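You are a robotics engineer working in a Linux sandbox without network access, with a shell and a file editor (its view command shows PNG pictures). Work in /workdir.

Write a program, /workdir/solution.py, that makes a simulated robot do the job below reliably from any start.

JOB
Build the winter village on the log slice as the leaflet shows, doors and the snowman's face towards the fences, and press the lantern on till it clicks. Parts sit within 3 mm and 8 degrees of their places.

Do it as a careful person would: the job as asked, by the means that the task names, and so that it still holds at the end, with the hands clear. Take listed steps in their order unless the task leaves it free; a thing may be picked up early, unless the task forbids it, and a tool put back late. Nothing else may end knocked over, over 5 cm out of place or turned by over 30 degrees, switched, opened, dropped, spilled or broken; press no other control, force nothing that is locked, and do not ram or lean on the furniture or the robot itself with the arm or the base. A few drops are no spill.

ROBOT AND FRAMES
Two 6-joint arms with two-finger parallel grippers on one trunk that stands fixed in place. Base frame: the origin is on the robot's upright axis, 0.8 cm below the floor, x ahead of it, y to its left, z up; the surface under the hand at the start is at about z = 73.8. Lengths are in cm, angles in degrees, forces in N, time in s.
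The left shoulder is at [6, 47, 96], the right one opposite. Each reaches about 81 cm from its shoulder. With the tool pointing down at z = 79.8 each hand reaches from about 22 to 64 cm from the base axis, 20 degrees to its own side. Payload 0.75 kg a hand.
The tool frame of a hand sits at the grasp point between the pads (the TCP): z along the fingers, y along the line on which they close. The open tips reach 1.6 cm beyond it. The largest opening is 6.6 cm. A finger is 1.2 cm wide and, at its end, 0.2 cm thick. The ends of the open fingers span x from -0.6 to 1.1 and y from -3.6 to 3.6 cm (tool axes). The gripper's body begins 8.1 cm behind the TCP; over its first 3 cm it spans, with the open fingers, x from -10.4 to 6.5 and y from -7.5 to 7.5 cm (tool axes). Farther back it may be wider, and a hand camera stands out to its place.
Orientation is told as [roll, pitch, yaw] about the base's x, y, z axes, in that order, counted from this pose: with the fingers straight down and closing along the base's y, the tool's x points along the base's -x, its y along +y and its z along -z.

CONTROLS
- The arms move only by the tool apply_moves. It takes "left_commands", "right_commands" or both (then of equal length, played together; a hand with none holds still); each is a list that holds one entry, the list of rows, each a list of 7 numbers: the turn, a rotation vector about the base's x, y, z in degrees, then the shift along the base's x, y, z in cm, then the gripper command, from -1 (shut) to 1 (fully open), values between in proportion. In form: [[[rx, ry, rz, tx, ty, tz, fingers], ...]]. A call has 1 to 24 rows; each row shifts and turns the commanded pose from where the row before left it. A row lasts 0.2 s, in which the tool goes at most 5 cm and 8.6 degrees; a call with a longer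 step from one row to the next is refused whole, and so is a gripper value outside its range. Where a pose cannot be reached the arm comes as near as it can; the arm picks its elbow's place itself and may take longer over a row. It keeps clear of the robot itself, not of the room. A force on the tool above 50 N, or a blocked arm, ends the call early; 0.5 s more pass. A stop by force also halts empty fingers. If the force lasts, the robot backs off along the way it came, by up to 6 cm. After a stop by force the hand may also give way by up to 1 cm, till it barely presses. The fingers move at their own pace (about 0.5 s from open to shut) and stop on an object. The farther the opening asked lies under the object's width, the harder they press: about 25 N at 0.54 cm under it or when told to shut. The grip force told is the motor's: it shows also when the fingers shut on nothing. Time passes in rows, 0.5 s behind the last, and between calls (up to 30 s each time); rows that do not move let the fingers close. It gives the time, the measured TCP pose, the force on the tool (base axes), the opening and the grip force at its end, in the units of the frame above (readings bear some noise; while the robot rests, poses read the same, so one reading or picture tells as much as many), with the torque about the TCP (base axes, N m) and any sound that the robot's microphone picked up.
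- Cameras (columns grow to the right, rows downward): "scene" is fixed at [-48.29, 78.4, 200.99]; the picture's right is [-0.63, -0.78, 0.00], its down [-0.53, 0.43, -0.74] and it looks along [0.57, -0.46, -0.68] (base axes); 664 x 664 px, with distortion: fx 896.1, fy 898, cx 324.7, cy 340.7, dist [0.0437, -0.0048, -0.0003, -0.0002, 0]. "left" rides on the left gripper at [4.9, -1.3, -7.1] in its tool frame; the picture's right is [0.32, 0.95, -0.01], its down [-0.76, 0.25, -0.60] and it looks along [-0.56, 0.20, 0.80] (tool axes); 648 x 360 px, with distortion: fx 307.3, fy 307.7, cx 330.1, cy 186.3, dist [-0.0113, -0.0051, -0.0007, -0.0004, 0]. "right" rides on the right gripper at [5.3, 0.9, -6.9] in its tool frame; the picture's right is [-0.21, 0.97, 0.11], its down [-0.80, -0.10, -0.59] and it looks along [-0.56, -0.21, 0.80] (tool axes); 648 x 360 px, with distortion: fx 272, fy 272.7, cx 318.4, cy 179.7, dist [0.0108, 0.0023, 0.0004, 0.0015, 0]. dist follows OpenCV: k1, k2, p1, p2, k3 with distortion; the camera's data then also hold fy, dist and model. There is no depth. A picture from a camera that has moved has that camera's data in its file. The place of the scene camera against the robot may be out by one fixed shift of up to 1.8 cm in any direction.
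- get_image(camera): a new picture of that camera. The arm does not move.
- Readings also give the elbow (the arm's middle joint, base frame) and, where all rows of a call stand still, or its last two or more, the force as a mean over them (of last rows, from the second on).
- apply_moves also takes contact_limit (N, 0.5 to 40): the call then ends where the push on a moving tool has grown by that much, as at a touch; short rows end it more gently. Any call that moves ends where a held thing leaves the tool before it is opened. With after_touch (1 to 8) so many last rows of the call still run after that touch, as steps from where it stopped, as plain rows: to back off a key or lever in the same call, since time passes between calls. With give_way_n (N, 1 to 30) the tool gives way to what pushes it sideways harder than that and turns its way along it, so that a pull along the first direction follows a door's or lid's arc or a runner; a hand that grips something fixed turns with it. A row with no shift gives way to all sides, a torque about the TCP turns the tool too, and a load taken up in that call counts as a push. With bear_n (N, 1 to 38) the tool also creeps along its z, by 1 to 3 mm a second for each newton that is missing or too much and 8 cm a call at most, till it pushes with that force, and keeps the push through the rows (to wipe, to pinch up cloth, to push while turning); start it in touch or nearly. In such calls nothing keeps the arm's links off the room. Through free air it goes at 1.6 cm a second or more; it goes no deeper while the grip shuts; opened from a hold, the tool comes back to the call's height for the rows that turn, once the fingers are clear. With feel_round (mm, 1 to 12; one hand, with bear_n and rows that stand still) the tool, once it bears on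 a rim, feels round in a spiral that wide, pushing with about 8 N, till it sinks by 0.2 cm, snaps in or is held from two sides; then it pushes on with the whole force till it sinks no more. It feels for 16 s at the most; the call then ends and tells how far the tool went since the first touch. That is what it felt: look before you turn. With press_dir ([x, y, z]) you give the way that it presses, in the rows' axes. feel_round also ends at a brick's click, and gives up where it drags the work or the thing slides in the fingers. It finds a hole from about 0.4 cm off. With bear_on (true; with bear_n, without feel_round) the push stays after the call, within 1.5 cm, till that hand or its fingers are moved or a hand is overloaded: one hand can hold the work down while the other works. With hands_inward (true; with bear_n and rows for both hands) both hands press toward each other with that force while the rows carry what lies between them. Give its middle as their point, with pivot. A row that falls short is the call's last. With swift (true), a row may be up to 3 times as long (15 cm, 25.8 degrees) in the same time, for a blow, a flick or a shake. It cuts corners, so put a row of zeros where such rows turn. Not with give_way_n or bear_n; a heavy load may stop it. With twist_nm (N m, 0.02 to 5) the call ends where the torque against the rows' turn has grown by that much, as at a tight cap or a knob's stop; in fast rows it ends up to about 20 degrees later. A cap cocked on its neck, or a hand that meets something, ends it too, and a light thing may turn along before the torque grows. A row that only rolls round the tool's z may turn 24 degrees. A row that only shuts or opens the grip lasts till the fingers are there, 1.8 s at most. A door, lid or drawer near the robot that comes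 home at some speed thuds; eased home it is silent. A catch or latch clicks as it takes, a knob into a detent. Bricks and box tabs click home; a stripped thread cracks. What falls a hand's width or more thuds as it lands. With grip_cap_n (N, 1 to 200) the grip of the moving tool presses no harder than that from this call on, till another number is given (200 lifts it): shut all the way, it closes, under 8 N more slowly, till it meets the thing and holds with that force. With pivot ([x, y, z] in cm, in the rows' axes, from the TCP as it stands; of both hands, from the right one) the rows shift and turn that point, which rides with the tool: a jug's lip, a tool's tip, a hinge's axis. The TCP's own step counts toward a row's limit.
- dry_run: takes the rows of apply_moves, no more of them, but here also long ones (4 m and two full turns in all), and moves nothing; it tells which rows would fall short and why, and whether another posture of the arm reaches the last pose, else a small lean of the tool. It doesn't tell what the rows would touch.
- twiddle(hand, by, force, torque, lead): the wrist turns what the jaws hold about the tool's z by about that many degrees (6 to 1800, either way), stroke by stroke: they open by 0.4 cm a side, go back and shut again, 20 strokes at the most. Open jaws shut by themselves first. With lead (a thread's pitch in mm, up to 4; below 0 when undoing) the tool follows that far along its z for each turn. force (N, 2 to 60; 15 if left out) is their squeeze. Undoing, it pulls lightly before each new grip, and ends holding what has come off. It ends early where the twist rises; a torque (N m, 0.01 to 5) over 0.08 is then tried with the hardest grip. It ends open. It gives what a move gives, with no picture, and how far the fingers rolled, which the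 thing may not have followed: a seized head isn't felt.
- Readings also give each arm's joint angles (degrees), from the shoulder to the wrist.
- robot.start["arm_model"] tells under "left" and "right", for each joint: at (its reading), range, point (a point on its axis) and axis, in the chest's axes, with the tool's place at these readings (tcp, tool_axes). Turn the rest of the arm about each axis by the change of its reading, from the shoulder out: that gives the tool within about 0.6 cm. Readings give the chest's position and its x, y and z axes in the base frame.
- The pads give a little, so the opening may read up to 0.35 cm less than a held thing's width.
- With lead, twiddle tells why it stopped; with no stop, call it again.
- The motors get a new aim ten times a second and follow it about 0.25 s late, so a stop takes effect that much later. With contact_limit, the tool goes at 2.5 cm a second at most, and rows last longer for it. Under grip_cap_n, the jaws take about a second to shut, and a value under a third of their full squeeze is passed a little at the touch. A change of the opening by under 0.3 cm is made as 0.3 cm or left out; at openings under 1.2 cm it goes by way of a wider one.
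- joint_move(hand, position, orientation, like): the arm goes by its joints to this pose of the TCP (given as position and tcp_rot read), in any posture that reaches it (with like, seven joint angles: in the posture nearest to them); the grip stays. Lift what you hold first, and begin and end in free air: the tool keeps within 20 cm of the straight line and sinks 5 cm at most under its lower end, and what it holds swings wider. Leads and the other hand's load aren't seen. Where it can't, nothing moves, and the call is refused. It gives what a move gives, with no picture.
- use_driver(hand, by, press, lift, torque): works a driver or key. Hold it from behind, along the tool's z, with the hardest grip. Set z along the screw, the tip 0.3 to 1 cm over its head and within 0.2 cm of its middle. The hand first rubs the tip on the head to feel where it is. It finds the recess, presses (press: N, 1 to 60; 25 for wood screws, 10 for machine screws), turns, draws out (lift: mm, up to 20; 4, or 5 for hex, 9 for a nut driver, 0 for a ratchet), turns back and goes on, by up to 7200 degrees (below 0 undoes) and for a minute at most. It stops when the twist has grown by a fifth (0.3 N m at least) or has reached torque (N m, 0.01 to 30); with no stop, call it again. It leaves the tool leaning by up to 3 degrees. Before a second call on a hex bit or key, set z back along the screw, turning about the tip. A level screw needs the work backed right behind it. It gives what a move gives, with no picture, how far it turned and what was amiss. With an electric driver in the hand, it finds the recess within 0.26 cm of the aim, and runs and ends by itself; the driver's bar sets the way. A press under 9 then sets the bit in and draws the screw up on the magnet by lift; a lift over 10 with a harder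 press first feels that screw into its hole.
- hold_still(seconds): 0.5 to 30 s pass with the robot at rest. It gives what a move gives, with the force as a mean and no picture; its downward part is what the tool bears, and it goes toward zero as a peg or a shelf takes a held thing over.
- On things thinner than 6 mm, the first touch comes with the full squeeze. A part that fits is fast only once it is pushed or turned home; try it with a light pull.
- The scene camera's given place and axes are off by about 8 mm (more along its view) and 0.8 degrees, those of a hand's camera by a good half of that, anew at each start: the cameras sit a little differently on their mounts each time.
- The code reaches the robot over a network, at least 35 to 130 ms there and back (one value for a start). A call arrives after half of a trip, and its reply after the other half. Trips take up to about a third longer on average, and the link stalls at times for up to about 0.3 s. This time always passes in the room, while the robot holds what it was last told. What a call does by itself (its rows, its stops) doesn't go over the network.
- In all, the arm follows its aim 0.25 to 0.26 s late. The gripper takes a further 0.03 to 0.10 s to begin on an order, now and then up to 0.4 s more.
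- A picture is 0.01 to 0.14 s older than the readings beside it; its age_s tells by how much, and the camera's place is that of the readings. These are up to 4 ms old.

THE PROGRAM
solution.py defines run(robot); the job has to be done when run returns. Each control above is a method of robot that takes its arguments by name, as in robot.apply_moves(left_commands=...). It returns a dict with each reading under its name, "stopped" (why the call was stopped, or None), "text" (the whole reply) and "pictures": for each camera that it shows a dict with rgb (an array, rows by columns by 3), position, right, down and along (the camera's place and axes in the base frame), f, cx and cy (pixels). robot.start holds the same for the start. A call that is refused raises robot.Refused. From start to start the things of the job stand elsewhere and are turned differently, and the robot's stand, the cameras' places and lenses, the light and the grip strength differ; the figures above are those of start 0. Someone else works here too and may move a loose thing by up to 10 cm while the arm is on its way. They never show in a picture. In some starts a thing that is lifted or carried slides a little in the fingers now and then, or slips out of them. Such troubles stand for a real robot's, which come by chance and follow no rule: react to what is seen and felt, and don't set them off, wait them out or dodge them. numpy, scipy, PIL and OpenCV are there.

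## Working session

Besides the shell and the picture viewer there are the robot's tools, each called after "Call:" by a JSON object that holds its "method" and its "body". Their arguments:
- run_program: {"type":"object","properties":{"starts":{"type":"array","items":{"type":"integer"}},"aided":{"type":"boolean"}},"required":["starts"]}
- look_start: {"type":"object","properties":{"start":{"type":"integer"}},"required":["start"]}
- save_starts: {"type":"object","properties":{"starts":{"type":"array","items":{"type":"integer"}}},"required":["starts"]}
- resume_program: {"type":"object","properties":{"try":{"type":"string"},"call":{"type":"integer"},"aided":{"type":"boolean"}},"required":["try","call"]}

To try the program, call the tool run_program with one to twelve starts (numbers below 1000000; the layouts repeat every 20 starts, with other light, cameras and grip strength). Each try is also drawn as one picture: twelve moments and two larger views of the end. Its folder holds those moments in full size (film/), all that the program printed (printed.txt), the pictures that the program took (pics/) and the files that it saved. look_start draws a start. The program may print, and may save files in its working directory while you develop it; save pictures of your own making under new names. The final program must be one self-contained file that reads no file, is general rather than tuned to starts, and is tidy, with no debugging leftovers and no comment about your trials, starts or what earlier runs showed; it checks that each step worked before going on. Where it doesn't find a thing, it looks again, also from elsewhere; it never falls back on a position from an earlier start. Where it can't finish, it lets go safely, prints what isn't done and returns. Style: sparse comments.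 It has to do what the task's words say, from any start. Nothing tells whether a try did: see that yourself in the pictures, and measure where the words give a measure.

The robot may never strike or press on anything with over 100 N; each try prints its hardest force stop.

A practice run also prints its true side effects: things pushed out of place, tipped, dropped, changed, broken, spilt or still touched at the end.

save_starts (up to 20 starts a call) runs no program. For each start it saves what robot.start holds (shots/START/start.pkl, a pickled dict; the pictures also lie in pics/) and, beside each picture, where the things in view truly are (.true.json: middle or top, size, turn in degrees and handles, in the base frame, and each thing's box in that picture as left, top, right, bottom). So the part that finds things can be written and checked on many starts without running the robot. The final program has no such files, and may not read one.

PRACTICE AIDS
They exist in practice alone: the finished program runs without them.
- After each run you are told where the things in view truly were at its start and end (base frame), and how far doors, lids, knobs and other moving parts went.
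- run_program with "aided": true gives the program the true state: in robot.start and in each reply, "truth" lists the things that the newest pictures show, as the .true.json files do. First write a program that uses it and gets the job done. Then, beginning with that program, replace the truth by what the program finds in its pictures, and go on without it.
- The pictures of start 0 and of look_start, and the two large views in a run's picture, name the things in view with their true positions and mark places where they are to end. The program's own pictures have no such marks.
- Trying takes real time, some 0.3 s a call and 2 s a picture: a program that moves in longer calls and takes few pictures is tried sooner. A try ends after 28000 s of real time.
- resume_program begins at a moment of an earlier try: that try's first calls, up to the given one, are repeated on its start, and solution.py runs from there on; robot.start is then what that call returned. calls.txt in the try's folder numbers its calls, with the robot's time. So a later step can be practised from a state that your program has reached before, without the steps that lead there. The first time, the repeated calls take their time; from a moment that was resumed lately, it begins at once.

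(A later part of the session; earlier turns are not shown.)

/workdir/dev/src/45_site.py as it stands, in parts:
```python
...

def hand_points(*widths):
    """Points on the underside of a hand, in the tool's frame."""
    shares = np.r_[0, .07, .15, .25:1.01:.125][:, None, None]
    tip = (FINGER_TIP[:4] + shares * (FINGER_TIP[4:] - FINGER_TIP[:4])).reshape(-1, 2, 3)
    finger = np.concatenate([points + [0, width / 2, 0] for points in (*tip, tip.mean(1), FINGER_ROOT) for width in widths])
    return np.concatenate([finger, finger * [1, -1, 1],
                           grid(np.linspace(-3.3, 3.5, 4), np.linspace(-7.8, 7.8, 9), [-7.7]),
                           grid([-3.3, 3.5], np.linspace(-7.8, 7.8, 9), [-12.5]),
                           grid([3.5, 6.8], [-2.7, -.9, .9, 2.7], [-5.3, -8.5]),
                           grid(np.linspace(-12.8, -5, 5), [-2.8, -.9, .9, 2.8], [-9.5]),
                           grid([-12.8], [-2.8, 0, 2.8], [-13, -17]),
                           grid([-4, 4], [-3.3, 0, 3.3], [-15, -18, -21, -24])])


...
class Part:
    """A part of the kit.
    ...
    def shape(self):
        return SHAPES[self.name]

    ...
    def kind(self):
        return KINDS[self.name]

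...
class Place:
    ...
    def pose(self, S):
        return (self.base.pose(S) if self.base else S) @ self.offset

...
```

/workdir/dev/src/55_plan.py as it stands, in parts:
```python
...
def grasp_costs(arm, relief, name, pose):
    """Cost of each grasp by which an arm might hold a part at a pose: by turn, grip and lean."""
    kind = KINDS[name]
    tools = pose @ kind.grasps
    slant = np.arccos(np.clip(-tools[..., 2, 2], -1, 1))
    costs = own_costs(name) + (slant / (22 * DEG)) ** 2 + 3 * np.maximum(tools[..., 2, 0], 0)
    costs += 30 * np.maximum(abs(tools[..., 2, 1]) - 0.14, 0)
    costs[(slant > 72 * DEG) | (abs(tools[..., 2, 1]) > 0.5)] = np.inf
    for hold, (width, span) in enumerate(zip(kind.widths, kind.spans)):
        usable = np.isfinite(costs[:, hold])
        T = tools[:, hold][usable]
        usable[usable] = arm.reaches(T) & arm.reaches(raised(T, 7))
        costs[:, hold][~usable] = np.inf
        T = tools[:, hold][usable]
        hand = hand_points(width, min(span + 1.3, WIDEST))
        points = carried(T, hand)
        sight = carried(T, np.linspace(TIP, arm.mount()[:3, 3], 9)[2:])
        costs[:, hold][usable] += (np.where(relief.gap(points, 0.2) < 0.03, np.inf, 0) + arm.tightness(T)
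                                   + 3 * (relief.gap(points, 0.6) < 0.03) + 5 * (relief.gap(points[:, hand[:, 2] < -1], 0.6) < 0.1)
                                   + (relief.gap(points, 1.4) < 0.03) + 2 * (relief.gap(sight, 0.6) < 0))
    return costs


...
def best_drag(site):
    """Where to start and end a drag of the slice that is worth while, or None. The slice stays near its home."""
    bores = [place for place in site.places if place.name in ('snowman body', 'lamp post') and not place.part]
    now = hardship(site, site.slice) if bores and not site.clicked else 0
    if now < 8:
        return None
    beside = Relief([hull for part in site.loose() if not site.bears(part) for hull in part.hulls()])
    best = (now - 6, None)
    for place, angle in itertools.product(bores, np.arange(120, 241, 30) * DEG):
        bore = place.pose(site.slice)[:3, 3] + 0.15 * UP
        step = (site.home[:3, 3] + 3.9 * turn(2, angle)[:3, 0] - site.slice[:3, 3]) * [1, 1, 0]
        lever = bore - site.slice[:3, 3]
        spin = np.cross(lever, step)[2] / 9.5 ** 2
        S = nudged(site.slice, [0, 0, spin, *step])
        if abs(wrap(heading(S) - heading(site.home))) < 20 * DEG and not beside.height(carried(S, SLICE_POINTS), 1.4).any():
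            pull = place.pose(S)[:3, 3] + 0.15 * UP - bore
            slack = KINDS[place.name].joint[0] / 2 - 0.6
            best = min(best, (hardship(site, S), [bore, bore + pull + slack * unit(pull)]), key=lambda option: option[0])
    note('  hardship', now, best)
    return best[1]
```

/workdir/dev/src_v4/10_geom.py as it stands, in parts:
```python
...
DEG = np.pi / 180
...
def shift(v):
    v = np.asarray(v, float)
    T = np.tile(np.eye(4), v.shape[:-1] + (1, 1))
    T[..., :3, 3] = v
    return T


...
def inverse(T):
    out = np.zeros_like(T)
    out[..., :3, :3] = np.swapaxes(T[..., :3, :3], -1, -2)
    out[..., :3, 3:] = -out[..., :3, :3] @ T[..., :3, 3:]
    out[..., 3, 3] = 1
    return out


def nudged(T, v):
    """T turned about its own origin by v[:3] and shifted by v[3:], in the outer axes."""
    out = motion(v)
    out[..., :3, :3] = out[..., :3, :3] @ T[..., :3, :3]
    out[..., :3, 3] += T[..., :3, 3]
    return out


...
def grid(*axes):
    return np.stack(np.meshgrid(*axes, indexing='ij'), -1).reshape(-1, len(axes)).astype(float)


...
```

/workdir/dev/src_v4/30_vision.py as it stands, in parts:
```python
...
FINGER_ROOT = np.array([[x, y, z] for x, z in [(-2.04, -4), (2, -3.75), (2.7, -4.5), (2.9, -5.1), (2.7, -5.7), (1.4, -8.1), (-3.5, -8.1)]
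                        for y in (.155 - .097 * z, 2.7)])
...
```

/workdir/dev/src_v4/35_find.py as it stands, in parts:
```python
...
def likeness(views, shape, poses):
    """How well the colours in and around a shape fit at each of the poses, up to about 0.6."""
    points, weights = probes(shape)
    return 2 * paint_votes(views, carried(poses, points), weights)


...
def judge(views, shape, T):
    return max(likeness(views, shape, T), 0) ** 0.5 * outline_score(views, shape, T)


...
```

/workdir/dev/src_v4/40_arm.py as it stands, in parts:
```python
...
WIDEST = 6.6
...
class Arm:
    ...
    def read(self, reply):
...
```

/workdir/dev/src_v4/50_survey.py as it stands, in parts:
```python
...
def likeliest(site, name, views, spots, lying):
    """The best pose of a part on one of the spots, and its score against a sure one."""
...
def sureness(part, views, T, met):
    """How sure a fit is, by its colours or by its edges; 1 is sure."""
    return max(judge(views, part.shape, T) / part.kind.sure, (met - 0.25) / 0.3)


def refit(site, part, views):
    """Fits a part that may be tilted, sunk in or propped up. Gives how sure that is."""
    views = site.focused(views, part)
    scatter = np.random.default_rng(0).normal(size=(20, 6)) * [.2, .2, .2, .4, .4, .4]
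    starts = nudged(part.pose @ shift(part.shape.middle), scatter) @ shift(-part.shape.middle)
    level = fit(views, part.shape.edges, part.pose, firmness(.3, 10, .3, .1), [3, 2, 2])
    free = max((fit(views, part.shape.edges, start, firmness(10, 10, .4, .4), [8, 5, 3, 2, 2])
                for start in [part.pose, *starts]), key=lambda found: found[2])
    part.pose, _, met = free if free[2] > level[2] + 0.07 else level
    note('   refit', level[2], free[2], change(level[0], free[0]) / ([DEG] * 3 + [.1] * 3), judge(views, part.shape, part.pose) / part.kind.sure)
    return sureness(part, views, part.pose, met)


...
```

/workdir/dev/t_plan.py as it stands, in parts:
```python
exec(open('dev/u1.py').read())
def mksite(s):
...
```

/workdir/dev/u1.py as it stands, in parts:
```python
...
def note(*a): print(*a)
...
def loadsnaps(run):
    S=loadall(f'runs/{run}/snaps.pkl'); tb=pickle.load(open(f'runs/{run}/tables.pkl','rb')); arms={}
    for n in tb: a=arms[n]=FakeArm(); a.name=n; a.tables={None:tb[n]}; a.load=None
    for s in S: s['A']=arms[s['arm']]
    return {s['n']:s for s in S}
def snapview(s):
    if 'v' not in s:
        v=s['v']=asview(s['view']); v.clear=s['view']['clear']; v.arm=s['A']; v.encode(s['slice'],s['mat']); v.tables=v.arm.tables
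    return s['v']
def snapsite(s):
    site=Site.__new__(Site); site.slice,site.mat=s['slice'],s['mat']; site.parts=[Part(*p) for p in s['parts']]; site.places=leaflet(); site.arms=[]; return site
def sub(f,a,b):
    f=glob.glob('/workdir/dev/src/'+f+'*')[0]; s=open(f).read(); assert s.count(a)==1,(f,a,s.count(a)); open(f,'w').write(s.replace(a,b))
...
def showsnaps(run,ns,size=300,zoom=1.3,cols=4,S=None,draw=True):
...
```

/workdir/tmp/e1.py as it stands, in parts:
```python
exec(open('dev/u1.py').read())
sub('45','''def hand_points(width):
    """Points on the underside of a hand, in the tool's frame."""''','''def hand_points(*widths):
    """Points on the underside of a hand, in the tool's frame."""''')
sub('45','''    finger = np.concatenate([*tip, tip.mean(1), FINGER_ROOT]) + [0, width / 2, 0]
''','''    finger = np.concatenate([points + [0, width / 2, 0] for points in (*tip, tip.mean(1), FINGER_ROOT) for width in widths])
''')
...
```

```bash
cd /workdir && cat > tmp/e2.py <<'EOF'
exec(open('dev/u1.py').read())
sub('45','''def hand_points(*widths):''','''def hand_points(width):''')
sub('45','''    finger = np.concatenate([points + [0, width / 2, 0] for points in (*tip, tip.mean(1), FINGER_ROOT) for width in widths])
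''','''    finger = np.concatenate([*tip, tip.mean(1), FINGER_ROOT]) + [0, width / 2, 0]
''')
sub('55','''        hand = hand_points(width, min(span + 1.3, WIDEST))
''','''        shut = hand_points(width)
        hand = np.r_[hand_points(min(span + 1.3, WIDEST)), shut[abs(shut[:, 2] + 2.2) < 2]]
''')
sub('t_plan' and '55','''    note('  hardship', now, best)''','''    note('  hardship', now, best[0])''')
EOF
python3 tmp/e2.py && (seq 0 19 | OMP_NUM_THREADS=1 timeout 560 xargs -P2 -n10 python3 dev/t_plan.py | grep -v "^cottage \[\|^left\|^right" | sed 's/([^)]*)=[0-9]* //g' | cut -c1-230)
```

```text
0 9s ottage:R1/20*=8
1 7s eroof:L0/-15=8 spire:R0/15*=9 fir:R0/-25=16 spruce:L0/30=5
2 8s spire:R0/0*=9 nbody:R0/40=8 nhead:R0/25=6 fir:R0/-30=15
3 10s ottage:R1/20*=8 spire:R0/-25*=15 nbody:R0/-20=6
  hardship 31.0 0.7919667804382264
4 26s eroof:L0/30=10 antern:R0/35=6 fir:R0/-20=8
  hardship 15.461735866895943 0.0
5 28s tower:R0/0*=7 eroof:L1/0*=7 nbody:R0/30=8 fir:R0/-25=8
6 7s tower:R1/35=7 eroof:L0/-30=10 spruce:L0/40=9
  hardship 23.97892125102874 6.750777300540836
7 39s fence:R0/0*=7 ottage:R0/35*=14 nbody:R0/0*=8 nhead:L0/35=8 hat:R0/35=6 fir:R0/-30=11
8 12s fence:R1/15=7 church:L0/15*=7 tower:L0/10*=7 eroof:L0/10*=7 spire:L0/10*=9 fir:L0/0*=9
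  hardship 37.969121394133694 16.979579133378
9 48s ottage:R2/45=13 nroof:R0/30=9 nbody:R0/0*=8 nhead:L0/25=6 fir:R0/30*=22
10 11s ottage:R1/20*=10 tower:R0/0*=6 nbody:R0/30=5 fir:R0/-30=15
11 8s
12 11s church:L0/5*=7 tower:R0/15*=7 fir:R0/20=8
13 10s fence:L1/0*=10 ottage:R1/15*=9 tower:R1/30=6 eroof:L0/-25=8 fir:R0/-20=11 spruce:L0/0*=12
  hardship 73.86472168938722 20.807019983260055
14 50s church:L0/5*=10 tower:R0/25*=14 nroof:R0/10*=11 eroof:L0/-25=7 antern:R0/35=7 fir:R1/-30=22 spruce:L0/35=7
  hardship 22.428181139669938 0.7625966041065642
15 39s church:L0/20*=10 tower:R1/25=5 eroof:L0/10*=9 spire:L0/25=6 spruce:L0/35=6
  hardship 19.872090314974603 0.4907364326253649
16 39s ottage:R1/20*=9 nbody:R0/-25=8 nhead:R0/25=6 fir:R0/-25=7
17 11s ottage:R0/-20*=11 tower:R0/0*=6 nroof:R0/30=7 nbody:R0/0*=6 nhead:L0/-20=7 hat:L0/35=7 fir:R0/10*=9
  hardship 22.25710299331311 0.0
18 43s ottage:R1/15*=8 fir:R0/-20=8
  hardship 33.73680117889662 0.0
19 36s ottage:R1/15*=8 eroof:L0/20=6 antern:L0/30=5 fir:R0/-25=8
```

```bash
cd /workdir && cat > dev/q12.py <<'EOF'
import glob,sys,re,collections
import numpy as np
rows=[]
for f in sorted(sum((glob.glob(f'runs/{r}_*/notes.txt') for r in sys.argv[2:]),[])):
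    cur=None
    for l in open(f):
        w=l.split(); m=re.search(r'PLAN (.*) (left|right) cost (\S+) grip (\d) lean (\S+)(.*)',l)
        if m: cur=dict(run=f.split('/')[1],n=w[0],name=m[1],grip=int(m[4]),lean=float(m[5]),rest='rest' in m[6],met=[],w=[],res='',slid=0); rows.append(cur); continue
        if not cur: continue
        m=re.search(r'gripped (\S+)',l)
        if m: cur['w'].append(float(m[1]))
        m=re.search(r'hold met (\S+) slid (\S+) w (\S+)',l)
        if m: cur['met'].append(max(float(m[1]),float(m[2]))); cur['w'].append(float(m[3]))
        if 'RESULT' in l: cur['res']+='a'+w[-1]
        if 'DROPPED' in l: cur['res']+='D'
        if 'SLID' in l: cur['slid']+=1
rows=[r for r in rows if r['met']]
if sys.argv[1]=='all':
    for n in sorted({r['name'] for r in rows}):
        R=[r for r in rows if r['name']==n]
        print(n.ljust(13),len(R),'minmet',np.sort([min(r['met']) for r in R])[:7],'dw',np.round(np.sort([np.ptp(r['w']) for r in R])[::-1][:7],2))
else:
    for r in rows:
        if r['name']==sys.argv[1]: print(r['run'],r['n'],r['grip'],r['lean'],'*'*r['rest'],'met %.2f %.2f'%(min(r['met']),np.median(r['met'])),'w',r['w'][0],r['w'][-1],r['res'],'S'*r['slid'])
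EOF
python3 dev/q12.py all 013 014 015; python3 dev/q12.py spruce 014 015 | sort -k3,3n -k4,4n
```

```text
blue roof     41 minmet [0.18 0.65 0.74 0.79 0.8  0.83 0.84] dw [0. 0. 0. 0. 0. 0. 0.]
brown roof    42 minmet [0.79 0.79 0.81 0.82 0.83 0.84 0.85] dw [0.03 0.03 0.03 0.   0.   0.   0.  ]
church        44 minmet [0.63 0.65 0.65 0.66 0.66 0.67 0.68] dw [0. 0. 0. 0. 0. 0. 0.]
cottage       55 minmet [0.59 0.6  0.61 0.67 0.68 0.69 0.7 ] dw [0. 0. 0. 0. 0. 0. 0.]
fence         72 minmet [0.24 0.39 0.39 0.41 0.42 0.43 0.43] dw [0.04 0.03 0.03 0.02 0.02 0.02 0.02]
fir           85 minmet [0.34 0.35 0.42 0.45 0.45 0.47 0.48] dw [0.41 0.19 0.18 0.16 0.08 0.05 0.05]
hat           36 minmet [0.49 0.65 0.66 0.66 0.68 0.69 0.7 ] dw [0.38 0.08 0.07 0.06 0.05 0.05 0.04]
lamp          1 minmet [0.62] dw [0.]
lamp post     39 minmet [0.42 0.53 0.55 0.57 0.59 0.59 0.6 ] dw [0.2  0.04 0.03 0.03 0.   0.   0.  ]
lantern       38 minmet [0.35 0.53 0.54 0.55 0.56 0.56 0.56] dw [0.11 0.07 0.03 0.02 0.02 0.01 0.  ]
snowman body  44 minmet [0.58 0.59 0.6  0.61 0.61 0.62 0.63] dw [0.03 0.03 0.03 0.02 0.   0.   0.  ]
snowman head  42 minmet [0.67 0.7  0.7  0.7  0.72 0.72 0.72] dw [0. 0. 0. 0. 0. 0. 0.]
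spire         40 minmet [0.69 0.71 0.72 0.73 0.73 0.73 0.74] dw [0.04 0.   0.   0.   0.   0.   0.  ]
spruce        125 minmet [0.24 0.3  0.41 0.42 0.44 0.45 0.46] dw [0.32 0.27 0.17 0.15 0.13 0.11 0.1 ]
tower         47 minmet [0.56 0.59 0.59 0.59 0.6  0.62 0.63] dw [0.03 0.01 0.   0.   0.   0.   0.  ]
015_start59 782 0 -35.0 * met 0.67 0.68 w 2.66 2.66  
014_start23 607 0 0.0  met 0.63 0.77 w 2.59 2.59 a0 
014_start25 690 0 0.0  met 0.71 0.82 w 2.58 2.58 a0 
014_start30 656 0 0.0  met 0.62 0.80 w 2.55 2.51 a0 
014_start33 701 0 0.0  met 0.66 0.76 w 2.58 2.56 a1 
014_start33 737 0 0.0 * met 0.78 0.80 w 2.5 2.5  
014_start33 759 0 0.0 * met 0.79 0.80 w 2.54 2.53  S
014_start36 746 0 0.0  met 0.69 0.75 w 2.48 2.48 a0 S
014_start37 829 0 0.0  met 0.62 0.75 w 2.55 2.55 a0 SSS
014_start37 855 0 0.0  met 0.64 0.66 w 2.58 2.58 a0 SS
014_start38 552 0 0.0  met 0.72 0.77 w 2.44 2.43 a1 
014_start39 776 0 0.0  met 0.63 0.69 w 2.5 2.5 a0 SS
015_start40 720 0 0.0  met 0.71 0.75 w 2.59 2.57 a0 
015_start51 629 0 0.0  met 0.59 0.72 w 2.52 2.52 a0 
015_start56 660 0 0.0  met 0.67 0.75 w 2.55 2.55 a0 
015_start59 585 0 0.0  met 0.57 0.71 w 2.45 2.34 a0 S
015_start59 620 0 0.0 * met 0.81 0.82 w 2.45 2.45  
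015_start59 806 0 0.0  met 0.63 0.74 w 2.45 2.45 a0 
014_start22 586 0 5.0  met 0.65 0.76 w 2.49 2.49 a0 
014_start22 613 0 5.0  met 0.49 0.74 w 2.44 2.44 a0 
014_start23 636 0 5.0  met 0.62 0.71 w 2.59 2.59 a2 SS
014_start28 713 0 5.0  met 0.59 0.73 w 2.5 2.48 a0 
014_start32 619 0 5.0  met 0.68 0.73 w 2.51 2.49 a1 SS
014_start34 655 0 5.0  met 0.68 0.80 w 2.55 2.53 a0 SS
014_start38 590 0 5.0  met 0.66 0.79 w 2.52 2.52 a0 SS
014_start39 749 0 5.0  met 0.74 0.80 w 2.56 2.56 a0 SS
015_start40 692 0 5.0  met 0.59 0.72 w 2.28 2.28 a0 S
015_start44 646 0 5.0  met 0.65 0.76 w 2.51 2.51 a1 
015_start44 681 0 5.0  met 0.69 0.82 w 2.57 2.57 a0 
015_start46 661 0 5.0  met 0.65 0.70 w 2.57 2.57 a1 
015_start55 658 0 5.0  met 0.71 0.79 w 2.53 2.51 a1 
015_start58 662 0 5.0  met 0.65 0.73 w 2.5 2.5 a0 
015_start58 689 0 5.0  met 0.68 0.77 w 2.52 2.52 a0 
014_start28 669 0 10.0  met 0.54 0.73 w 2.47 2.45 a2 SS
014_start25 718 0 15.0  met 0.68 0.76 w 2.51 2.51 a1 S
015_start51 602 0 15.0  met 0.64 0.70 w 2.46 2.45 a0 
015_start56 690 0 15.0  met 0.51 0.73 w 2.55 2.55 a0 
014_start30 682 0 20.0  met 0.57 0.76 w 2.58 2.58 a0 
014_start32 657 0 20.0  met 0.62 0.76 w 2.57 2.57 a0 
014_start33 781 0 20.0  met 0.71 0.79 w 2.59 2.58 a0 
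014_start36 773 0 20.0  met 0.59 0.71 w 2.45 2.45 a2 SS
014_start34 686 0 30.0  met 0.67 0.74 w 2.58 2.58 a0 
015_start55 695 0 35.0  met 0.73 0.78 w 2.58 2.58 a0 
015_start59 643 0 35.0  met 0.24 0.38 w 2.48 2.2 a3 SS
015_start46 694 0 40.0  met 0.72 0.75 w 2.5 2.48 a3 
015_start59 759 1 -80.0 * met 0.81 0.82 w 2.23 2.23  
```

```bash
cd /workdir && dev/nt 015_start59 643 700 | cut -c1-150 | head -40; python3 - <<'EOF'
exec(open('dev/u1.py').read())
S=loadsnaps('015_start59'); ks=[k for k in sorted(S) if 645<=k<=695]; print(ks)
showsnaps('015_start59',ks[1:13],size=260,zoom=1.5,cols=6,S=S)
EOF
```

```text
 643 track spruce met 0.76 judge 2.09 [ 0.07 0.75 -0.07 -0.38 -0.32 0.73]
 643 sits spruce [333.84 -53.06 -14.79] tilt 0.73 turned 3.58
 643 PLAN spruce left cost 9.38 grip 0 lean 35.00 
 646 track spruce met 0.77 judge 2.35 [-0.08 -0.23 -2.26 -1.26 1.49 -0.5 ]
 648 track spruce met 0.71 judge 2.23 [-0.29 -0.13 -1.62 0.36 -0.32 -0.96]
 650 track spruce met 0.66 judge 0.88 [-0.29 -0.05 -1.54 0.76 -0.94 -0.77]
 651 gripped 2.48 miss [ 0.92 -0.22 -0.89] [ 0.67 -0.1 -0.19]
 654 hold met 0.76 slid 0.79 w 2.48 [ 0.15 -2.11 -0.07 -1.08 0.33 -0.01] [-0.32 -2.08 0.24 -0.53 0.03 -0.49]
 656 hold met 0.40 slid 0.65 w 2.34 [ 0.57 0.49 -0.7 -0.84 -0.06 -0.05] [ -0.97 -16.59 0.38 -6.02 0.22 -2.93]
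 656 SLID
 658 hold met 0.32 slid 0.38 w 2.27 [-0.59 0.6 0.31 -0.02 -0.12 -0.01] [ 1.14 -0.57 -0.45 -1.13 -0.34 -6.08]
 660 hold met 0.38 slid 0.38 w 2.23 [-0.52 -1.43 0.27 0.41 -0.18 0.13] [-2.07 -4.25 0.39 0.32 -0.13 -2.54]
 661 at mouth [ 2.76 -3.21 4.43] [ 2.4 -1.98 4.75] way [0.07 1. ] [-0.36 0.07 -0.57]
 662 slid in [2.77 1.37 0.86] [-3.3 -3.2 20.8]
 664 hold met 0.14 slid 0.24 w 2.16 [-0.05 -0.2 0.03 0.04 -0. 0.02] [ -1.35 -15.1 0.09 -5.45 0.24 -5.31]
 666 hold met 0.30 slid 0.48 w 2.16 [-0.27 1.36 0.14 -0.23 -0.76 -0.11] [ 0.52 4.35 -0.07 3.82 0.01 3.84]
 666 SLID
 668 hold met 0.22 slid 0.44 w 2.16 [-0. 0.26 0.04 -0.2 0.28 -0.02] [ 0.42 -2.9 0.21 -1.31 1.38 -0.69]
 669 at mouth [-1.48 -1.02 3.96] [-0.4 -0.81 3.03] way [ 1. -0.07] [-0.17 0.28 -0.05]
 670 slid in [ 3.81 0.3 -2.39] [-8.2 8.3 4.5]
 671 pushed [ 4.22 0.8 -2.4 ] [ 0.1 -1.3 6.9]
 672 down [3.69 1.01 4.21] [ 4.1 -8.1 1.1]
 673 wiggled [ 4.2 3.13 -4.11] [-0.4 -0.5 -0.5]
 674 hold met 0.06 slid 0.26 w 2.20 [ 0.15 0.11 -0.1 -0.04 0.12 -0.01] [ 0.44 5.22 -0.14 -5.7 0.18 -8.45]
 676 hold met 0.32 slid 0.40 w 2.16 [-0.49 -0.17 0.3 -0.04 -0.27 0.05] [-1.52 5.08 0.87 2.4 0.09 0.6 ]
 678 hold met 0.24 slid 0.36 w 2.16 [-0.16 0.15 0.12 -0. 0.42 0.02] [-0.22 4.85 0.17 4.12 0.52 3.36]
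 680 hold met 0.31 slid 0.40 w 2.16 [-0.12 0.04 0.05 -0.14 -0.24 0. ] [-0.57 -4.55 0.18 -0.22 -1.44 -3.83]
 680 at mouth [-0.61 -0.87 4.44] [-0.61 -0.87 4.44] way [-1. 0.07] [0.12 0.26 0.12]
 681 slid in [-1.25 0.18 -1.79] [-0.2 -1.6 7. ]
 682 pushed [-1.12 0.14 -2.1 ] [-6.7 5.5 6.6]
 683 wiggled [-0.24 -0.12 -2.09] [ 1.1 1. -5.8]
 685 hold met 0.29 slid 0.27 w 2.16 [-0.4 -0.29 0.21 -0.04 -0.14 0.04] [-0.6 -0.13 0.13 -0.42 -0.11 0.38]
 687 hold met 0.24 slid 0.27 w 2.16 [-0.16 -0.12 0.13 -0.11 -0.08 0.02] [ -0.14 -10.75 0.09 -4.78 -0.13 -2.75]
 689 hold met 0.30 slid 0.28 w 2.16 [-0.38 -0. 0.22 -0.03 -0.39 0.01] [ 1.14 5.28 -0.79 -6.3 -0.5 -7.8 ]
 690 at mouth [ 1.35 -0.37 4.68] [1.03 0.43 4.08] way [-0.07 -1. ] [-0.08 0.09 -0.02]
 691 slid in [ 0.72 -2.68 -4. ] [-1. -0.4 4. ]
 692 down [ 2.39 -1.17 1.74] [-12.3 10.7 9.7]
 693 wiggled [ 3.12 1.85 -6.35] [ 1.6 -2.7 -1.4]
 694 hold met 0.03 slid 0.28 w 2.20 [ 0.02 -0. -0.01 -0. 0.01 -0. ] [ 0.4 -2.02 -0.15 -1.19 -0.08 -4.28]
 694 RESULT spruce attempt 3
[646, 648, 650, 654, 656, 658, 660, 664, 666, 668, 674, 676, 678, 680, 685, 687, 689, 694]
```

View /workdir/tmp/a.jpg

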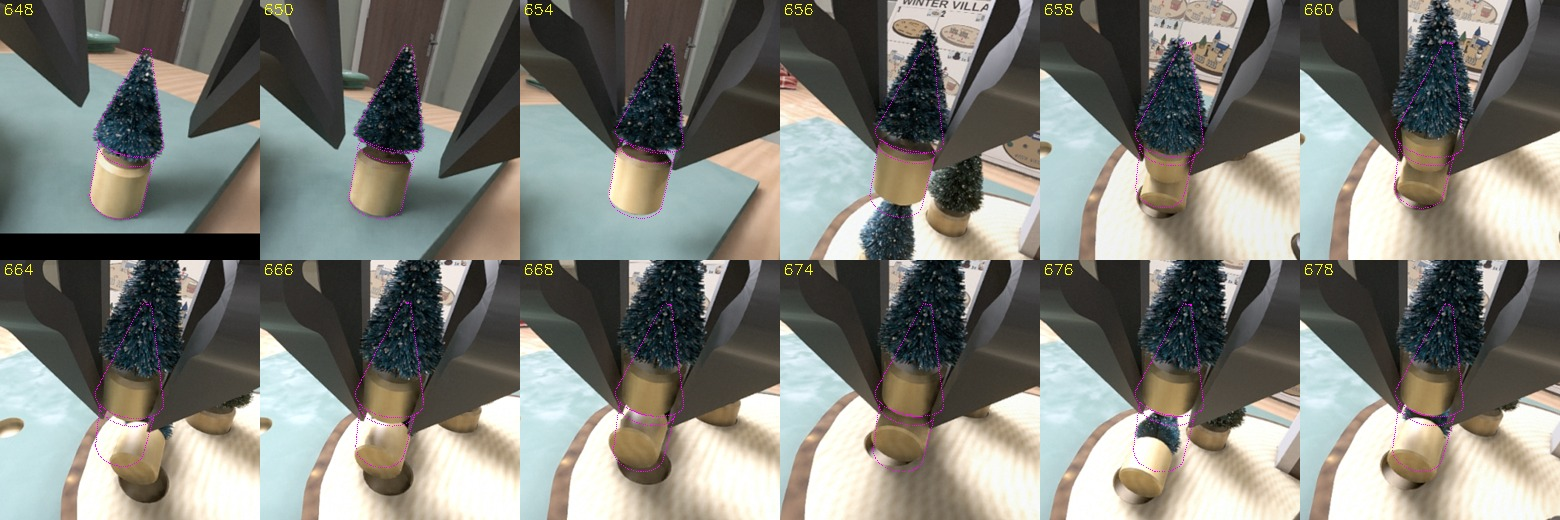

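```bash
cd /workdir && dev/nt 015_start59 585 643 xxxx | cut -c1-150
```

```text
 585 slice 0.88 [ 0.02 0.04 0.32 -0.63 0.7 0.19]
 585 track fir met 0.75 judge 1.64 [ 0.1 0.02 1.63 0.36 -0.2 0.6 ]
 585 sits fir [ 0.4 0.32 -0.78] tilt 0.46 turned 1.60
 585 PLAN spruce left cost 0.02 grip 0 lean 0.00 
 588 track spruce met 0.68 judge 2.01 [ 0.05 -0.04 -0.08 -0.07 -0.2 -0.08]
 590 track spruce met 0.83 judge 2.66 [-0.05 0.1 0.51 0.12 0.09 0.05]
 592 track spruce met 0.90 judge 2.88 [-0.06 0.04 0.07 0.08 0.09 0. ]
 593 gripped 2.45 miss [-0.8 0.68 0.68] [-0.31 0.12 1.29]
 596 hold met 0.81 slid 0.78 w 2.45 [-0.12 0.05 -0.08 -0.89 0.21 -0.17] [-0.06 -1.27 -0.12 0.22 -0.05 -0.96]
 598 hold met 0.76 slid 0.81 w 2.38 [-0.08 1.62 0.09 -0.73 0.41 -0.32] [-0.06 0.35 -0.09 0.03 0.03 -0.17]
 598 slice 0.69 [-0.06 -0.04 -0.04 0.45 -0.74 -0.17]
 600 hold met 0.68 slid 0.69 w 2.38 [-0.17 1.96 0.1 -0.66 0.47 -0.34] [-0.02 -0.2 0.06 0.51 -0.07 -1.43]
 600 slice 0.79 [-0.02 0. -0.19 -0.44 -0.39 0.06]
 602 hold met 0.71 slid 0.71 w 2.38 [-0.24 1.85 0.08 -0.77 0.42 -0.34] [ 0.17 0.35 -0.09 0.76 -0.11 -1.82]
 602 slice 0.72 [ 0.03 0.01 -0.01 -0.02 -0.25 0.01]
 603 at mouth [-0.5 -1.29 4.65] [0.04 0.92 2.97] way [0.08 1. ] [-0.24 0.15 -0.15]
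 604 slid in [ 1.11 1.45 -2.34] [-7.6 4.1 7.4]
 605 pushed [ 1.18 1.8 -2.34] [ 1.2 -0.5 8.4]
 606 down [1.44 1.63 4.39] [ 8.3 -6.2 3.2]
 607 wiggled [ 0.37 2.55 -10.72] [-10.1 7.7 2.6]
 608 hold met 0.38 slid 0.57 w 2.34 [-0.05 0.99 0.02 -0.09 0.21 -0.12] [-0.54 -3.91 -0.11 -1.37 -0.02 12.04]
 608 SLID
 608 RESULT spruce attempt 0
 614 slice 0.91 [ 0.03 0.01 -0.49 1.16 -0.63 -0.2 ]
 614 track spruce met 0.50 judge 0.00 [ 0.35 -3.88 1.29 -6.71 -4.2 2.08]
 614 sits spruce [ 3.55 -5.03 -13.17] tilt 2.28 turned 1.35
 620 slice 0.95 [ 0.02 -0.04 -0.09 0.18 0.38 0.1 ]
 620 PLAN spruce right cost 14.38 grip 0 lean 0.00 rest
 623 track spruce met 0.62 judge 0.67 [ 0.12 0.01 -0.1 0.06 -0.03 -0.07]
 625 track spruce met 0.76 judge 1.68 [0.06 0.14 0.32 0.58 0.35 0.13]
 627 track spruce met 0.85 judge 1.65 [-0.07 0.03 -0.06 -0.04 0.09 0.02]
 628 gripped 2.45 miss [0.41 0.73 1.35] [0.8 0.58 1.46]
 631 hold met 0.79 slid 0.81 w 2.45 [ 0.6 -0.36 0. -0.2 -0.25 -0.06] [ 0.76 -1.26 0.08 -0.31 -0.13 0.47]
 633 hold met 0.84 slid 0.84 w 2.45 [ 0.47 -0.19 -0.01 -0.21 -0.27 -0.05] [ 0.48 -0.17 0.01 0.03 -0.04 -0.2 ]
 635 hold met 0.82 slid 0.82 w 2.45 [ 0.57 0.18 0. -0.11 -0.3 -0.04] [ 0.51 -0.15 -0. 0.03 -0.05 -0.18]
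 637 touched 0.82 [2. 2.7 7.6]
 643 track spruce met 0.76 judge 2.09 [ 0.07 0.75 -0.07 -0.38 -0.32 0.73]
 643 sits spruce [333.84 -53.06 -14.79] tilt 0.73 turned 3.58
 643 PLAN spruce left cost 9.38 grip 0 lean 35.00 
```

```bash
cd /workdir && cat > dev/q13.py <<'EOF'
import glob,sys,re,collections
import numpy as np
n=0
for f in sorted(sum((glob.glob(f'runs/{r}_*/notes.txt') for r in sys.argv[1:]),[])):
    L=open(f).read().split('\n'); cur=''
    for i,l in enumerate(L):
        m=re.search(r'PLAN (.*) (left|right) cost',l)
        if m: cur=m[1]
        m=re.search(r'track (.*) met (\S+) judge (\S+) \[(.*)\]',l)
        if not m: continue
        met,j=float(m[2]),float(m[3]); n+=1
        ctx='check' if any('sits' in x for x in L[i+1:i+3]) else 'base' if 'hold' in L[i-1]+L[i-2] else 'pick'
        if max(j,(met-.25)/.3)>.75 and (j<.45 or met<.35) and ctx!='base':
            d=np.array(m[4].split(),float)
            print(f.split('/')[1][1:].replace('_start','/'),l.split()[0],m[1][-7:],ctx,met,j,np.round(d[3:]).astype(int))
print(n)
EOF
python3 dev/q13.py 013 014 015 | sort -k3,3 | column -c 200
```

```text
bash: column: command not found
```

```bash
cd /workdir && python3 dev/q13.py 013 014 015 | sort -k3,3 | tr -s ' ' | paste - - - | cut -c1-200
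```

```text
4306	13/9 410 an head check 0.78 0.0 [ 0 0 -1]	14/22 405 an head pick 0.78 0.0 [0 0 0]
14/23 429 an head check 0.73 0.0 [-1 0 -2]	14/28 488 an body check 0.71 0.31 [ 0 -2 -1]	14/37 451 an body pick 0.83 0.24 [0 0 0]
14/37 475 an head pick 0.86 0.4 [0 0 0]	14/37 594 an head pick 0.82 0.0 [0 0 0]	15/49 485 an head pick 0.87 0.35 [0 0 0]
13/10 243 church check 0.77 0.0 [0 0 0]	13/18 230 church check 0.63 0.25 [ 2 -2 0]	13/4 303 church check 0.76 0.34 [0 0 0]
13/7 250 church pick 0.74 0.0 [0 0 0]	14/22 289 church pick 0.79 0.0 [0 0 0]	14/25 340 church pick 0.6 0.0 [0 0 0]
14/28 219 church check 0.69 0.37 [ 1 0 -1]	14/28 251 church check 0.84 0.43 [-2 -2 -1]	15/44 215 church pick 0.81 0.0 [-1 0 0]
15/44 217 church pick 0.82 0.0 [0 0 0]	15/55 268 church check 0.83 0.24 [ 0 -2 0]	15/58 253 church check 0.82 0.0 [0 0 0]
13/15 172 fence check 0.81 0.44 [-2 -2 0]	13/18 123 fence check 0.63 0.31 [-2 1 0]	13/6 157 fence check 0.77 0.21 [-1 0 0]
13/7 141 fence check 0.71 0.37 [-1 1 0]	13/7 169 fence check 0.69 0.39 [-2 2 0]	13/9 165 fence check 0.61 0.23 [ 1 0 -1]
14/28 140 fence check 0.69 0.09 [0 0 0]	14/28 747 fence check 0.74 0.36 [0 0 0]	14/34 716 fence check 0.57 0.37 [ 0 -1 0]
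14/37 134 fence check 0.69 0.0 [-2 1 -1]	14/37 163 fence check 0.68 0.37 [ 0 -2 -1]	14/37 886 fence check 0.66 0.0 [0 0 0]
14/37 890 fence check 0.72 0.34 [0 0 0]	14/39 142 fence check 0.75 0.0 [ 0 0 -1]	14/39 809 fence check 0.6 0.35 [0 0 0]
15/40 262 fence check 0.76 0.0 [-1 -2 0]	15/47 215 fence check 0.78 0.44 [0 0 0]	15/51 662 fence check 0.75 0.44 [0 0 0]
15/55 173 fence check 0.78 0.34 [-1 0 1]	15/59 143 fence check 0.72 0.35 [-1 1 0]	13/1 474 fir pick 0.56 0.17 [0 0 0]
13/1 506 fir pick 0.53 0.37 [0 0 0]	13/10 572 fir pick 0.57 0.41 [0 0 0]	13/10 574 fir pick 0.59 0.0 [0 0 0]
13/10 576 fir pick 0.58 0.32 [0 0 0]	13/10 613 fir pick 0.49 0.0 [ 0 -1 0]	13/11 591 fir pick 0.49 0.0 [ 2 -2 0]
13/15 579 fir pick 0.51 0.39 [0 0 0]	13/18 602 fir pick 0.52 0.27 [-1 0 0]	13/3 1181 fir pick 0.5 0.27 [ 0 -1 0]
13/3 871 fir pick 0.6 0.4 [0 0 0]	13/4 632 fir pick 0.59 0.42 [ 0 0 -1]	13/6 1013 fir pick 0.72 0.0 [0 2 0]
13/6 1017 fir pick 0.5 0.34 [0 0 0]	13/6 1036 fir pick 0.57 0.0 [0 0 0]	13/6 1057 fir check 0.55 0.4 [-1 1 -1]
13/6 793 fir pick 0.54 0.26 [0 0 0]	13/6 795 fir pick 0.49 0.0 [0 0 0]	13/6 982 fir pick 0.65 0.29 [-1 0 0]
13/7 711 fir pick 0.51 0.4 [0 0 0]	14/25 668 fir pick 0.53 0.16 [0 0 0]	14/25 690 fir check 0.68 0.0 [ 1 -1 1]
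14/36 716 fir pick 0.75 0.0 [-1 0 0]	14/38 499 fir pick 0.56 0.0 [0 0 0]	14/38 527 fir pick 0.69 0.22 [0 0 0]
15/56 594 fir pick 0.74 0.22 [0 0 0]	15/58 612 fir pick 0.5 0.0 [0 0 0]	13/1 377 hat pick 0.82 0.43 [0 0 0]
13/11 481 hat check 0.91 0.0 [0 0 0]	13/14 489 hat pick 0.76 0.0 [0 0 0]	13/14 491 hat pick 0.75 0.0 [0 0 0]
13/15 482 hat check 0.86 0.24 [ 0 -1 -2]	13/18 468 hat check 0.92 0.0 [ 1 0 -1]	13/4 482 hat check 0.83 0.0 [0 0 0]
13/6 675 hat check 0.87 0.16 [-1 -1 0]	13/7 534 hat pick 0.82 0.0 [1 1 0]	13/7 536 hat pick 0.81 0.0 [ 0 -1 0]
14/25 557 hat check 0.83 0.0 [ 1 1 -1]	14/28 543 hat check 0.85 0.14 [ 1 1 -1]	14/28 763 hat check 0.86 0.0 [ 0 0 -1]
14/33 423 hat pick 0.85 0.0 [1 1 0]	14/33 425 hat pick 0.88 0.0 [0 0 0]	14/33 427 hat pick 0.88 0.0 [0 0 0]
14/34 492 hat pick 0.83 0.0 [0 1 0]	14/34 494 hat pick 0.82 0.24 [0 0 0]	14/34 526 hat check 0.88 0.0 [-1 -2 0]
14/37 906 hat check 0.86 0.0 [0 0 0]	14/38 440 hat check 0.84 0.42 [0 0 0]	15/40 535 hat pick 0.81 0.0 [0 0 0]
15/40 537 hat pick 0.84 0.0 [0 0 0]	15/40 539 hat pick 0.79 0.0 [0 0 0]	15/40 560 hat check 0.86 0.0 [0 0 1]
15/41 418 hat pick 0.71 0.0 [0 0 0]	15/41 420 hat pick 0.74 0.0 [0 0 0]	15/41 422 hat pick 0.73 0.0 [0 0 0]
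15/41 442 hat check 0.85 0.0 [1 0 0]	15/44 499 hat check 0.86 0.0 [0 0 0]	15/55 497 hat check 0.86 0.0 [ 0 -2 1]
15/55 746 hat check 0.87 0.0 [0 0 0]	15/58 470 hat check 0.87 0.0 [1 2 0]	14/22 667 lamp check 0.76 0.43 [0 0 0]
14/38 497 lamp check 0.81 0.0 [0 0 0]	14/38 645 lamp check 0.79 0.0 [0 0 0]	15/55 587 lamp check 0.78 0.0 [0 0 0]
15/56 562 lamp check 0.77 0.35 [-1 0 1]	15/58 610 lamp check 0.75 0.0 [0 0 1]	15/58 747 lamp check 0.78 0.32 [0 0 0]
13/11 509 lantern pick 0.73 0.0 [0 0 0]	13/11 511 lantern pick 0.72 0.0 [0 0 0]	13/11 513 lantern pick 0.76 0.0 [0 0 0]
13/14 746 lantern check 0.51 0.0 [-1 -4 -1]	13/3 505 lantern pick 0.54 0.0 [0 0 0]	13/3 507 lantern pick 0.68 0.08 [ 0 0 -1]
14/23 487 lantern pick 0.67 0.0 [0 0 0]	14/23 489 lantern pick 0.63 0.0 [0 0 0]	14/37 680 lantern pick 0.82 0.22 [1 0 0]
14/37 684 lantern pick 0.71 0.0 [-1 0 -1]	15/47 664 lantern pick 0.58 0.39 [-1 0 0]	15/47 684 lantern check 0.65 0.43 [-1 -1 -3]
15/47 691 lantern pick 0.53 0.0 [0 0 0]	15/51 475 lantern pick 0.78 0.22 [ 0 1 -1]	13/3 615 mp post pick 0.7 0.37 [0 0 0]
13/7 587 mp post check 0.89 0.0 [-1 1 0]	13/7 602 mp post pick 0.82 0.0 [0 0 0]	13/9 469 mp post check 0.85 0.22 [-2 0 1]
13/9 482 mp post pick 0.81 0.0 [0 0 0]	14/34 565 mp post pick 0.88 0.0 [0 0 0]	14/37 677 mp post check 0.89 0.0 [-1 0 0]
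15/40 604 mp post pick 0.89 0.0 [0 0 0]	15/44 557 mp post pick 0.72 0.32 [0 1 0]	15/47 716 mp post pick 0.88 0.0 [0 0 0]
15/54 734 mp post check 0.87 0.0 [-1 -1 -1]	15/54 747 mp post pick 0.82 0.0 [0 0 0]	13/0 792 spruce pick 0.56 0.33 [0 0 0]
13/0 794 spruce pick 0.48 0.37 [0 1 0]	13/11 618 spruce pick 0.58 0.33 [0 0 0]	13/11 717 spruce pick 0.62 0.43 [0 0 0]
13/14 1205 spruce pick 0.55 0.42 [0 0 0]	13/15 914 spruce pick 0.54 0.3 [-1 0 0]	13/15 916 spruce pick 0.52 0.24 [ 0 -1 0]
13/15 953 spruce pick 0.5 0.38 [0 0 0]	13/18 1036 spruce pick 0.54 0.43 [0 0 0]	13/18 1079 spruce check 0.66 0.0 [-2 -1 0]
13/18 986 spruce pick 0.51 0.21 [0 0 0]	13/6 1119 spruce check 0.57 0.0 [-1 -1 2]	13/6 1121 spruce pick 0.53 0.0 [4 2 0]
13/6 1159 spruce check 0.61 0.0 [ 0 -1 1]	14/25 753 spruce check 0.85 0.0 [0 0 0]	14/32 661 spruce pick 0.79 0.0 [0 0 0]
14/32 682 spruce check 0.64 0.0 [0 0 2]	14/32 726 spruce check 0.72 0.0 [0 0 0]	14/33 810 spruce check 0.78 0.0 [-1 -2 1]
14/33 856 spruce check 0.77 0.0 [0 0 0]	15/59 614 spruce check 0.5 0.0 [-7 -4 2]	13/0 255 tower check 0.74 0.0 [-1 -1 -1]
13/10 246 tower pick 0.88 0.0 [ 0 0 -1]	13/3 274 tower check 0.86 0.0 [-1 1 0]	13/3 369 tower pick 0.64 0.25 [0 0 0]
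13/6 215 tower pick 0.64 0.27 [0 0 0]	13/6 318 tower pick 0.66 0.4 [0 0 0]	13/7 306 tower check 0.84 0.0 [0 2 0]
14/22 218 tower pick 0.7 0.44 [0 0 0]	14/23 284 tower check 0.82 0.0 [0 0 0]	14/28 281 tower pick 0.71 0.44 [0 0 0]
14/28 283 tower pick 0.71 0.0 [0 0 0]	14/28 312 tower pick 0.83 0.16 [0 0 0]	14/32 253 tower pick 0.73 0.18 [ 1 0 -1]
14/32 255 tower pick 0.74 0.16 [0 0 0]	14/32 257 tower pick 0.75 0.0 [0 0 0]	14/32 274 tower check 0.8 0.0 [0 0 0]
14/33 257 tower check 0.87 0.0 [0 1 0]	14/34 265 tower pick 0.77 0.0 [0 0 0]	14/34 293 tower pick 0.72 0.24 [0 0 0]
14/37 246 tower pick 0.49 0.0 [0 0 0]	15/47 340 tower check 0.86 0.0 [1 0 0]	15/54 325 tower pick 0.79 0.24 [0 0 0]
15/54 327 tower pick 0.72 0.35 [0 0 0]	15/56 273 tower check 0.77 0.12 [0 1 0]	14/30 719 wn roof check 0.85 0.2 [0 0 0]
15/54 484 wn roof pick 0.52 0.0 [0 0 0]	15/54 486 wn roof pick 0.65 0.0 [0 0 0]	15/54 488 wn roof pick 0.68 0.0 [0 0 0]
```

```bash
cd /workdir && cat > dev/q14.py <<'EOF'
import glob,sys,re
for f in sorted(sum((glob.glob(f'runs/{r}_*/notes.txt') for r in sys.argv[1:]),[])):
    L=open(f).read().split('\n')
    for i,l in enumerate(L):
        m=re.search(r'search (.*) (4|16) (\S+)',l)
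        if not m: continue
        o=[]
        for x in L[i+1:i+3]:
            k=re.search(r'refit (\S+) (\S+) \[.*\] (\S+)',x)
            if k: a,b,j=map(float,k.groups()); o.append((b if b>a+.07 else a,j))
        if o:
            met,j=max(o,key=lambda o:max(o[1],(o[0]-.25)/.3))
            print(f.split('/')[1][1:].replace('_start','/'),l.split()[0],m[1][-7:].replace(' ',''),m[2],met,j,'S=%.1f'%(j/2+(met-.25)/.3))
EOF
python3 dev/q14.py 014 015 | sort -t= -k2,2n | paste - - - - | cut -c1-200
```

```text
15/49 739 fir 4 0.1 0.0 S=-0.5	15/40 104 tower 4 0.21 0.29 S=0.0	15/40 126 church 4 0.23 0.15 S=0.0	15/49 682 fir 4 0.29 0.0 S=0.1
15/40 137 church 4 0.32 0.1 S=0.3	15/40 148 church 4 0.32 0.16 S=0.3	15/49 761 fir 4 0.34 0.0 S=0.3	15/49 750 fir 4 0.37 0.0 S=0.4
15/47 130 hat 4 0.42 0.0 S=0.6	15/49 671 fir 16 0.43 0.0 S=0.6	15/54 424 wnroof 4 0.46 0.0 S=0.7	14/28 105 tower 4 0.37 0.89 S=0.8
15/47 748 lantern 4 0.49 0.0 S=0.8	15/47 737 lantern 16 0.52 0.0 S=0.9	15/54 481 wnroof 4 0.5 0.2 S=0.9	15/54 414 wnroof 16 0.53 0.29 S=1.1
15/47 551 hat 16 0.6 0.45 S=1.4	15/47 566 hat 16 0.61 0.41 S=1.4	15/47 581 hat 16 0.61 0.46 S=1.4	15/47 596 hat 16 0.59 0.48 S=1.4
15/47 141 hat 4 0.56 0.85 S=1.5	15/59 722 spruce 4 0.51 1.32 S=1.5	15/47 118 lantern 4 0.64 0.68 S=1.6	15/59 711 spruce 16 0.54 1.47 S=1.7
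15/59 742 spruce 16 0.56 1.39 S=1.7	14/37 106 fir 4 0.62 1.35 S=1.9	15/59 753 spruce 4 0.57 1.6 S=1.9	14/33 553 fir 16 0.6 1.91 S=2.1
14/33 568 fir 16 0.63 1.59 S=2.1	14/33 583 fir 16 0.59 1.88 S=2.1	14/33 598 fir 16 0.6 1.8 S=2.1	14/36 651 fir 4 0.61 1.83 S=2.1
14/37 739 fir 16 0.63 1.74 S=2.1	14/25 468 anhead 16 0.72 1.34 S=2.2	14/28 266 tower 16 0.84 0.54 S=2.2	14/36 640 fir 16 0.58 2.14 S=2.2
14/36 703 fir 4 0.67 1.56 S=2.2	15/56 430 anhead 16 0.68 1.47 S=2.2	15/58 104 fir 4 0.7 1.31 S=2.2	14/30 104 fence 4 0.72 1.52 S=2.3
15/41 621 fir 16 0.63 2.16 S=2.3	15/41 632 fir 4 0.62 2.05 S=2.3	15/54 856 fir 16 0.65 1.93 S=2.3	14/33 671 fir 16 0.71 1.79 S=2.4
14/39 535 anhead 16 0.73 1.66 S=2.4	15/46 558 lamp 16 0.83 0.98 S=2.4	15/46 569 lamp 4 0.8 1.14 S=2.4	15/59 104 tower 4 0.78 1.33 S=2.4
14/33 641 fir 16 0.73 1.82 S=2.5	14/33 656 fir 16 0.72 1.88 S=2.5	14/36 693 fir 16 0.71 2.01 S=2.5	14/25 479 anhead 4 0.78 1.86 S=2.7
15/40 205 hat 4 0.85 1.42 S=2.7	14/39 104 tower 4 0.84 1.58 S=2.8	15/40 115 tower 4 0.83 1.77 S=2.8	15/47 106 tower 4 0.83 1.81 S=2.8
15/51 602 spruce 16 0.7 2.55 S=2.8	15/54 215 church 16 0.87 1.48 S=2.8	15/54 501 wnroof 16 0.93 1.16 S=2.8	15/54 512 wnroof 4 0.91 1.15 S=2.8
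14/23 161 cottage 16 0.93 1.22 S=2.9	14/25 104 tower 4 0.81 2.09 S=2.9	14/28 277 tower 4 0.85 1.83 S=2.9	14/33 359 anbody 16 0.82 1.96 S=2.9
15/51 104 tower 4 0.84 1.78 S=2.9	15/51 202 church 16 0.83 2.01 S=2.9	14/23 172 cottage 4 0.85 1.91 S=3.0	14/30 346 ueroof 16 0.95 2.15 S=3.4
14/30 357 ueroof 4 0.96 2.1 S=3.4			
```

```bash
cd /workdir && cat > tmp/e3.py <<'EOF'
exec(open('dev/u1.py').read())
sub('50','''    """How sure a fit is, by its colours or by its edges; 1 is sure."""
    return max(judge(views, part.shape, T) / part.kind.sure, (met - 0.25) / 0.3)
''','''    """How sure a fit is, by its colours and its edges; false ones stay below 1."""
    return 0.4 * judge(views, part.shape, T) / part.kind.sure + (met - 0.25) / 0.36


def tumbled(views, part):
    """Poses near a part's own, in any attitude, at which the colours fit best."""
    random, middle = np.random.default_rng(0), shift(part.shape.middle)
    poses = np.tile(part.pose @ middle, (24, 1, 1, 1))
    for spread in (1, 0.4, 0.25, 0.15):
        trials = nudged(poses, random.normal(size=(24, 80, 6)) * spread * [1, 1, 1, 1.2, 1.2, 1.2])
        poses = trials[np.arange(24), likeness(views, part.shape, trials @ inverse(middle)).argmax(1), None]
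    return poses[:, 0] @ inverse(middle)
''')
sub('50','''    scatter = np.random.default_rng(0).normal(size=(20, 6)) * [.2, .2, .2, .4, .4, .4]
''','''    scatter = np.random.default_rng(0).normal(size=(12, 6)) * [.2, .2, .2, .4, .4, .4]
''')
sub('50','''for start in [part.pose, *starts])''','''for start in [part.pose, *starts, *tumbled(views, part)])''')
EOF
python3 tmp/e3.py; cat > dev/t_refit.py <<'EOF'
exec(open('dev/u1.py').read())
import re
def note(*a): pass
for run in sys.argv[1:]:
    S=loadsnaps(run); keys=sorted(S); L=open(f'runs/{run}/notes.txt').read().split('\n')
    for i,l in enumerate(L):
        m=re.search(r'search (.*) (4|16) (\S+) \(array\(\[(.*)\]\)',l)
        if not m: continue
        n=int(l.split()[0]); name=m[1]; ks=[k for k in keys if n-10<k<=n]; site=snapsite(S[ks[-1]]); views=[snapview(S[k]) for k in ks]
        c=np.array(m[4].split(','),float); steps=np.arange(-4,4,.7); t0=time.time()
        T,sc=likeliest(site,name,views,c+grid(steps,steps,[0]),True)
        if T is None: print(run,n,name,'none'); continue
        p=Part(name,T); s=refit(site,p,views)
        print(run[1:].replace('_start','/'),n,name,len(views),'%.2f sure %.2f'%(sc,s),np.round(p.middle,1),'tilt %.0f'%(np.arccos(min(1,p.pose[2,2]))/DEG),'%.0fs'%(time.time()-t0))
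EOF
echo 015_start54 015_start59 015_start49 015_start41 015_start46 014_start36 014_start28 014_start25 | OMP_NUM_THREADS=1 xargs -P2 -n4 python3 dev/t_refit.py
```

```text
Traceback (most recent call last):
  File "/workdir/dev/t_refit.py", line 13, in <module>
    p=Part(name,T); s=refit(site,p,views)
                      ~~~~~^^^^^^^^^^^^^^
  File "/workdir/dev/src/50_survey.py", line 128, in refit
    for start in [part.pose, *starts, *tumbled(views, part)]), key=lambda found: found[2])
                                       ~~~~~~~^^^^^^^^^^^^^
  File "/workdir/dev/src/50_survey.py", line 116, in tumbled
    trials = nudged(poses, random.normal(size=(24, 80, 6)) * spread * [1, 1, 1, 1.2, 1.2, 1.2])
  File "/workdir/dev/src/10_geom.py", line 66, in nudged
    out = motion(v)
  File "/workdir/dev/src/10_geom.py", line 52, in motion
    T[..., :3, :3] = Rotation.from_rotvec(v[..., :3]).as_matrix()
                     ~~~~~~~~~~~~~~~~~~~~^^^^^^^^^^^^
  File "scipy/spatial/transform/_rotation.pyx", line 1280, in scipy.spatial.transform._rotation.Rotation.from_rotvec
ValueError: Expected `rot_vec` to have shape (3,) or (N, 3), got (24, 80, 3)
Traceback (most recent call last):
  File "/workdir/dev/t_refit.py", line 13, in <module>
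    p=Part(name,T); s=refit(site,p,views)
                      ~~~~~^^^^^^^^^^^^^^
  File "/workdir/dev/src/50_survey.py", line 128, in refit
    for start in [part.pose, *starts, *tumbled(views, part)]), key=lambda found: found[2])
                                       ~~~~~~~^^^^^^^^^^^^^
  File "/workdir/dev/src/50_survey.py", line 116, in tumbled
    trials = nudged(poses, random.normal(size=(24, 80, 6)) * spread * [1, 1, 1, 1.2, 1.2, 1.2])
  File "/workdir/dev/src/10_geom.py", line 66, in nudged
    out = motion(v)
  File "/workdir/dev/src/10_geom.py", line 52, in motion
    T[..., :3, :3] = Rotation.from_rotvec(v[..., :3]).as_matrix()
                     ~~~~~~~~~~~~~~~~~~~~^^^^^^^^^^^^
  File "scipy/spatial/transform/_rotation.pyx", line 1280, in scipy.spatial.transform._rotation.Rotation.from_rotvec
ValueError: Expected `rot_vec` to have shape (3,) or (N, 3), got (24, 80, 3)
```

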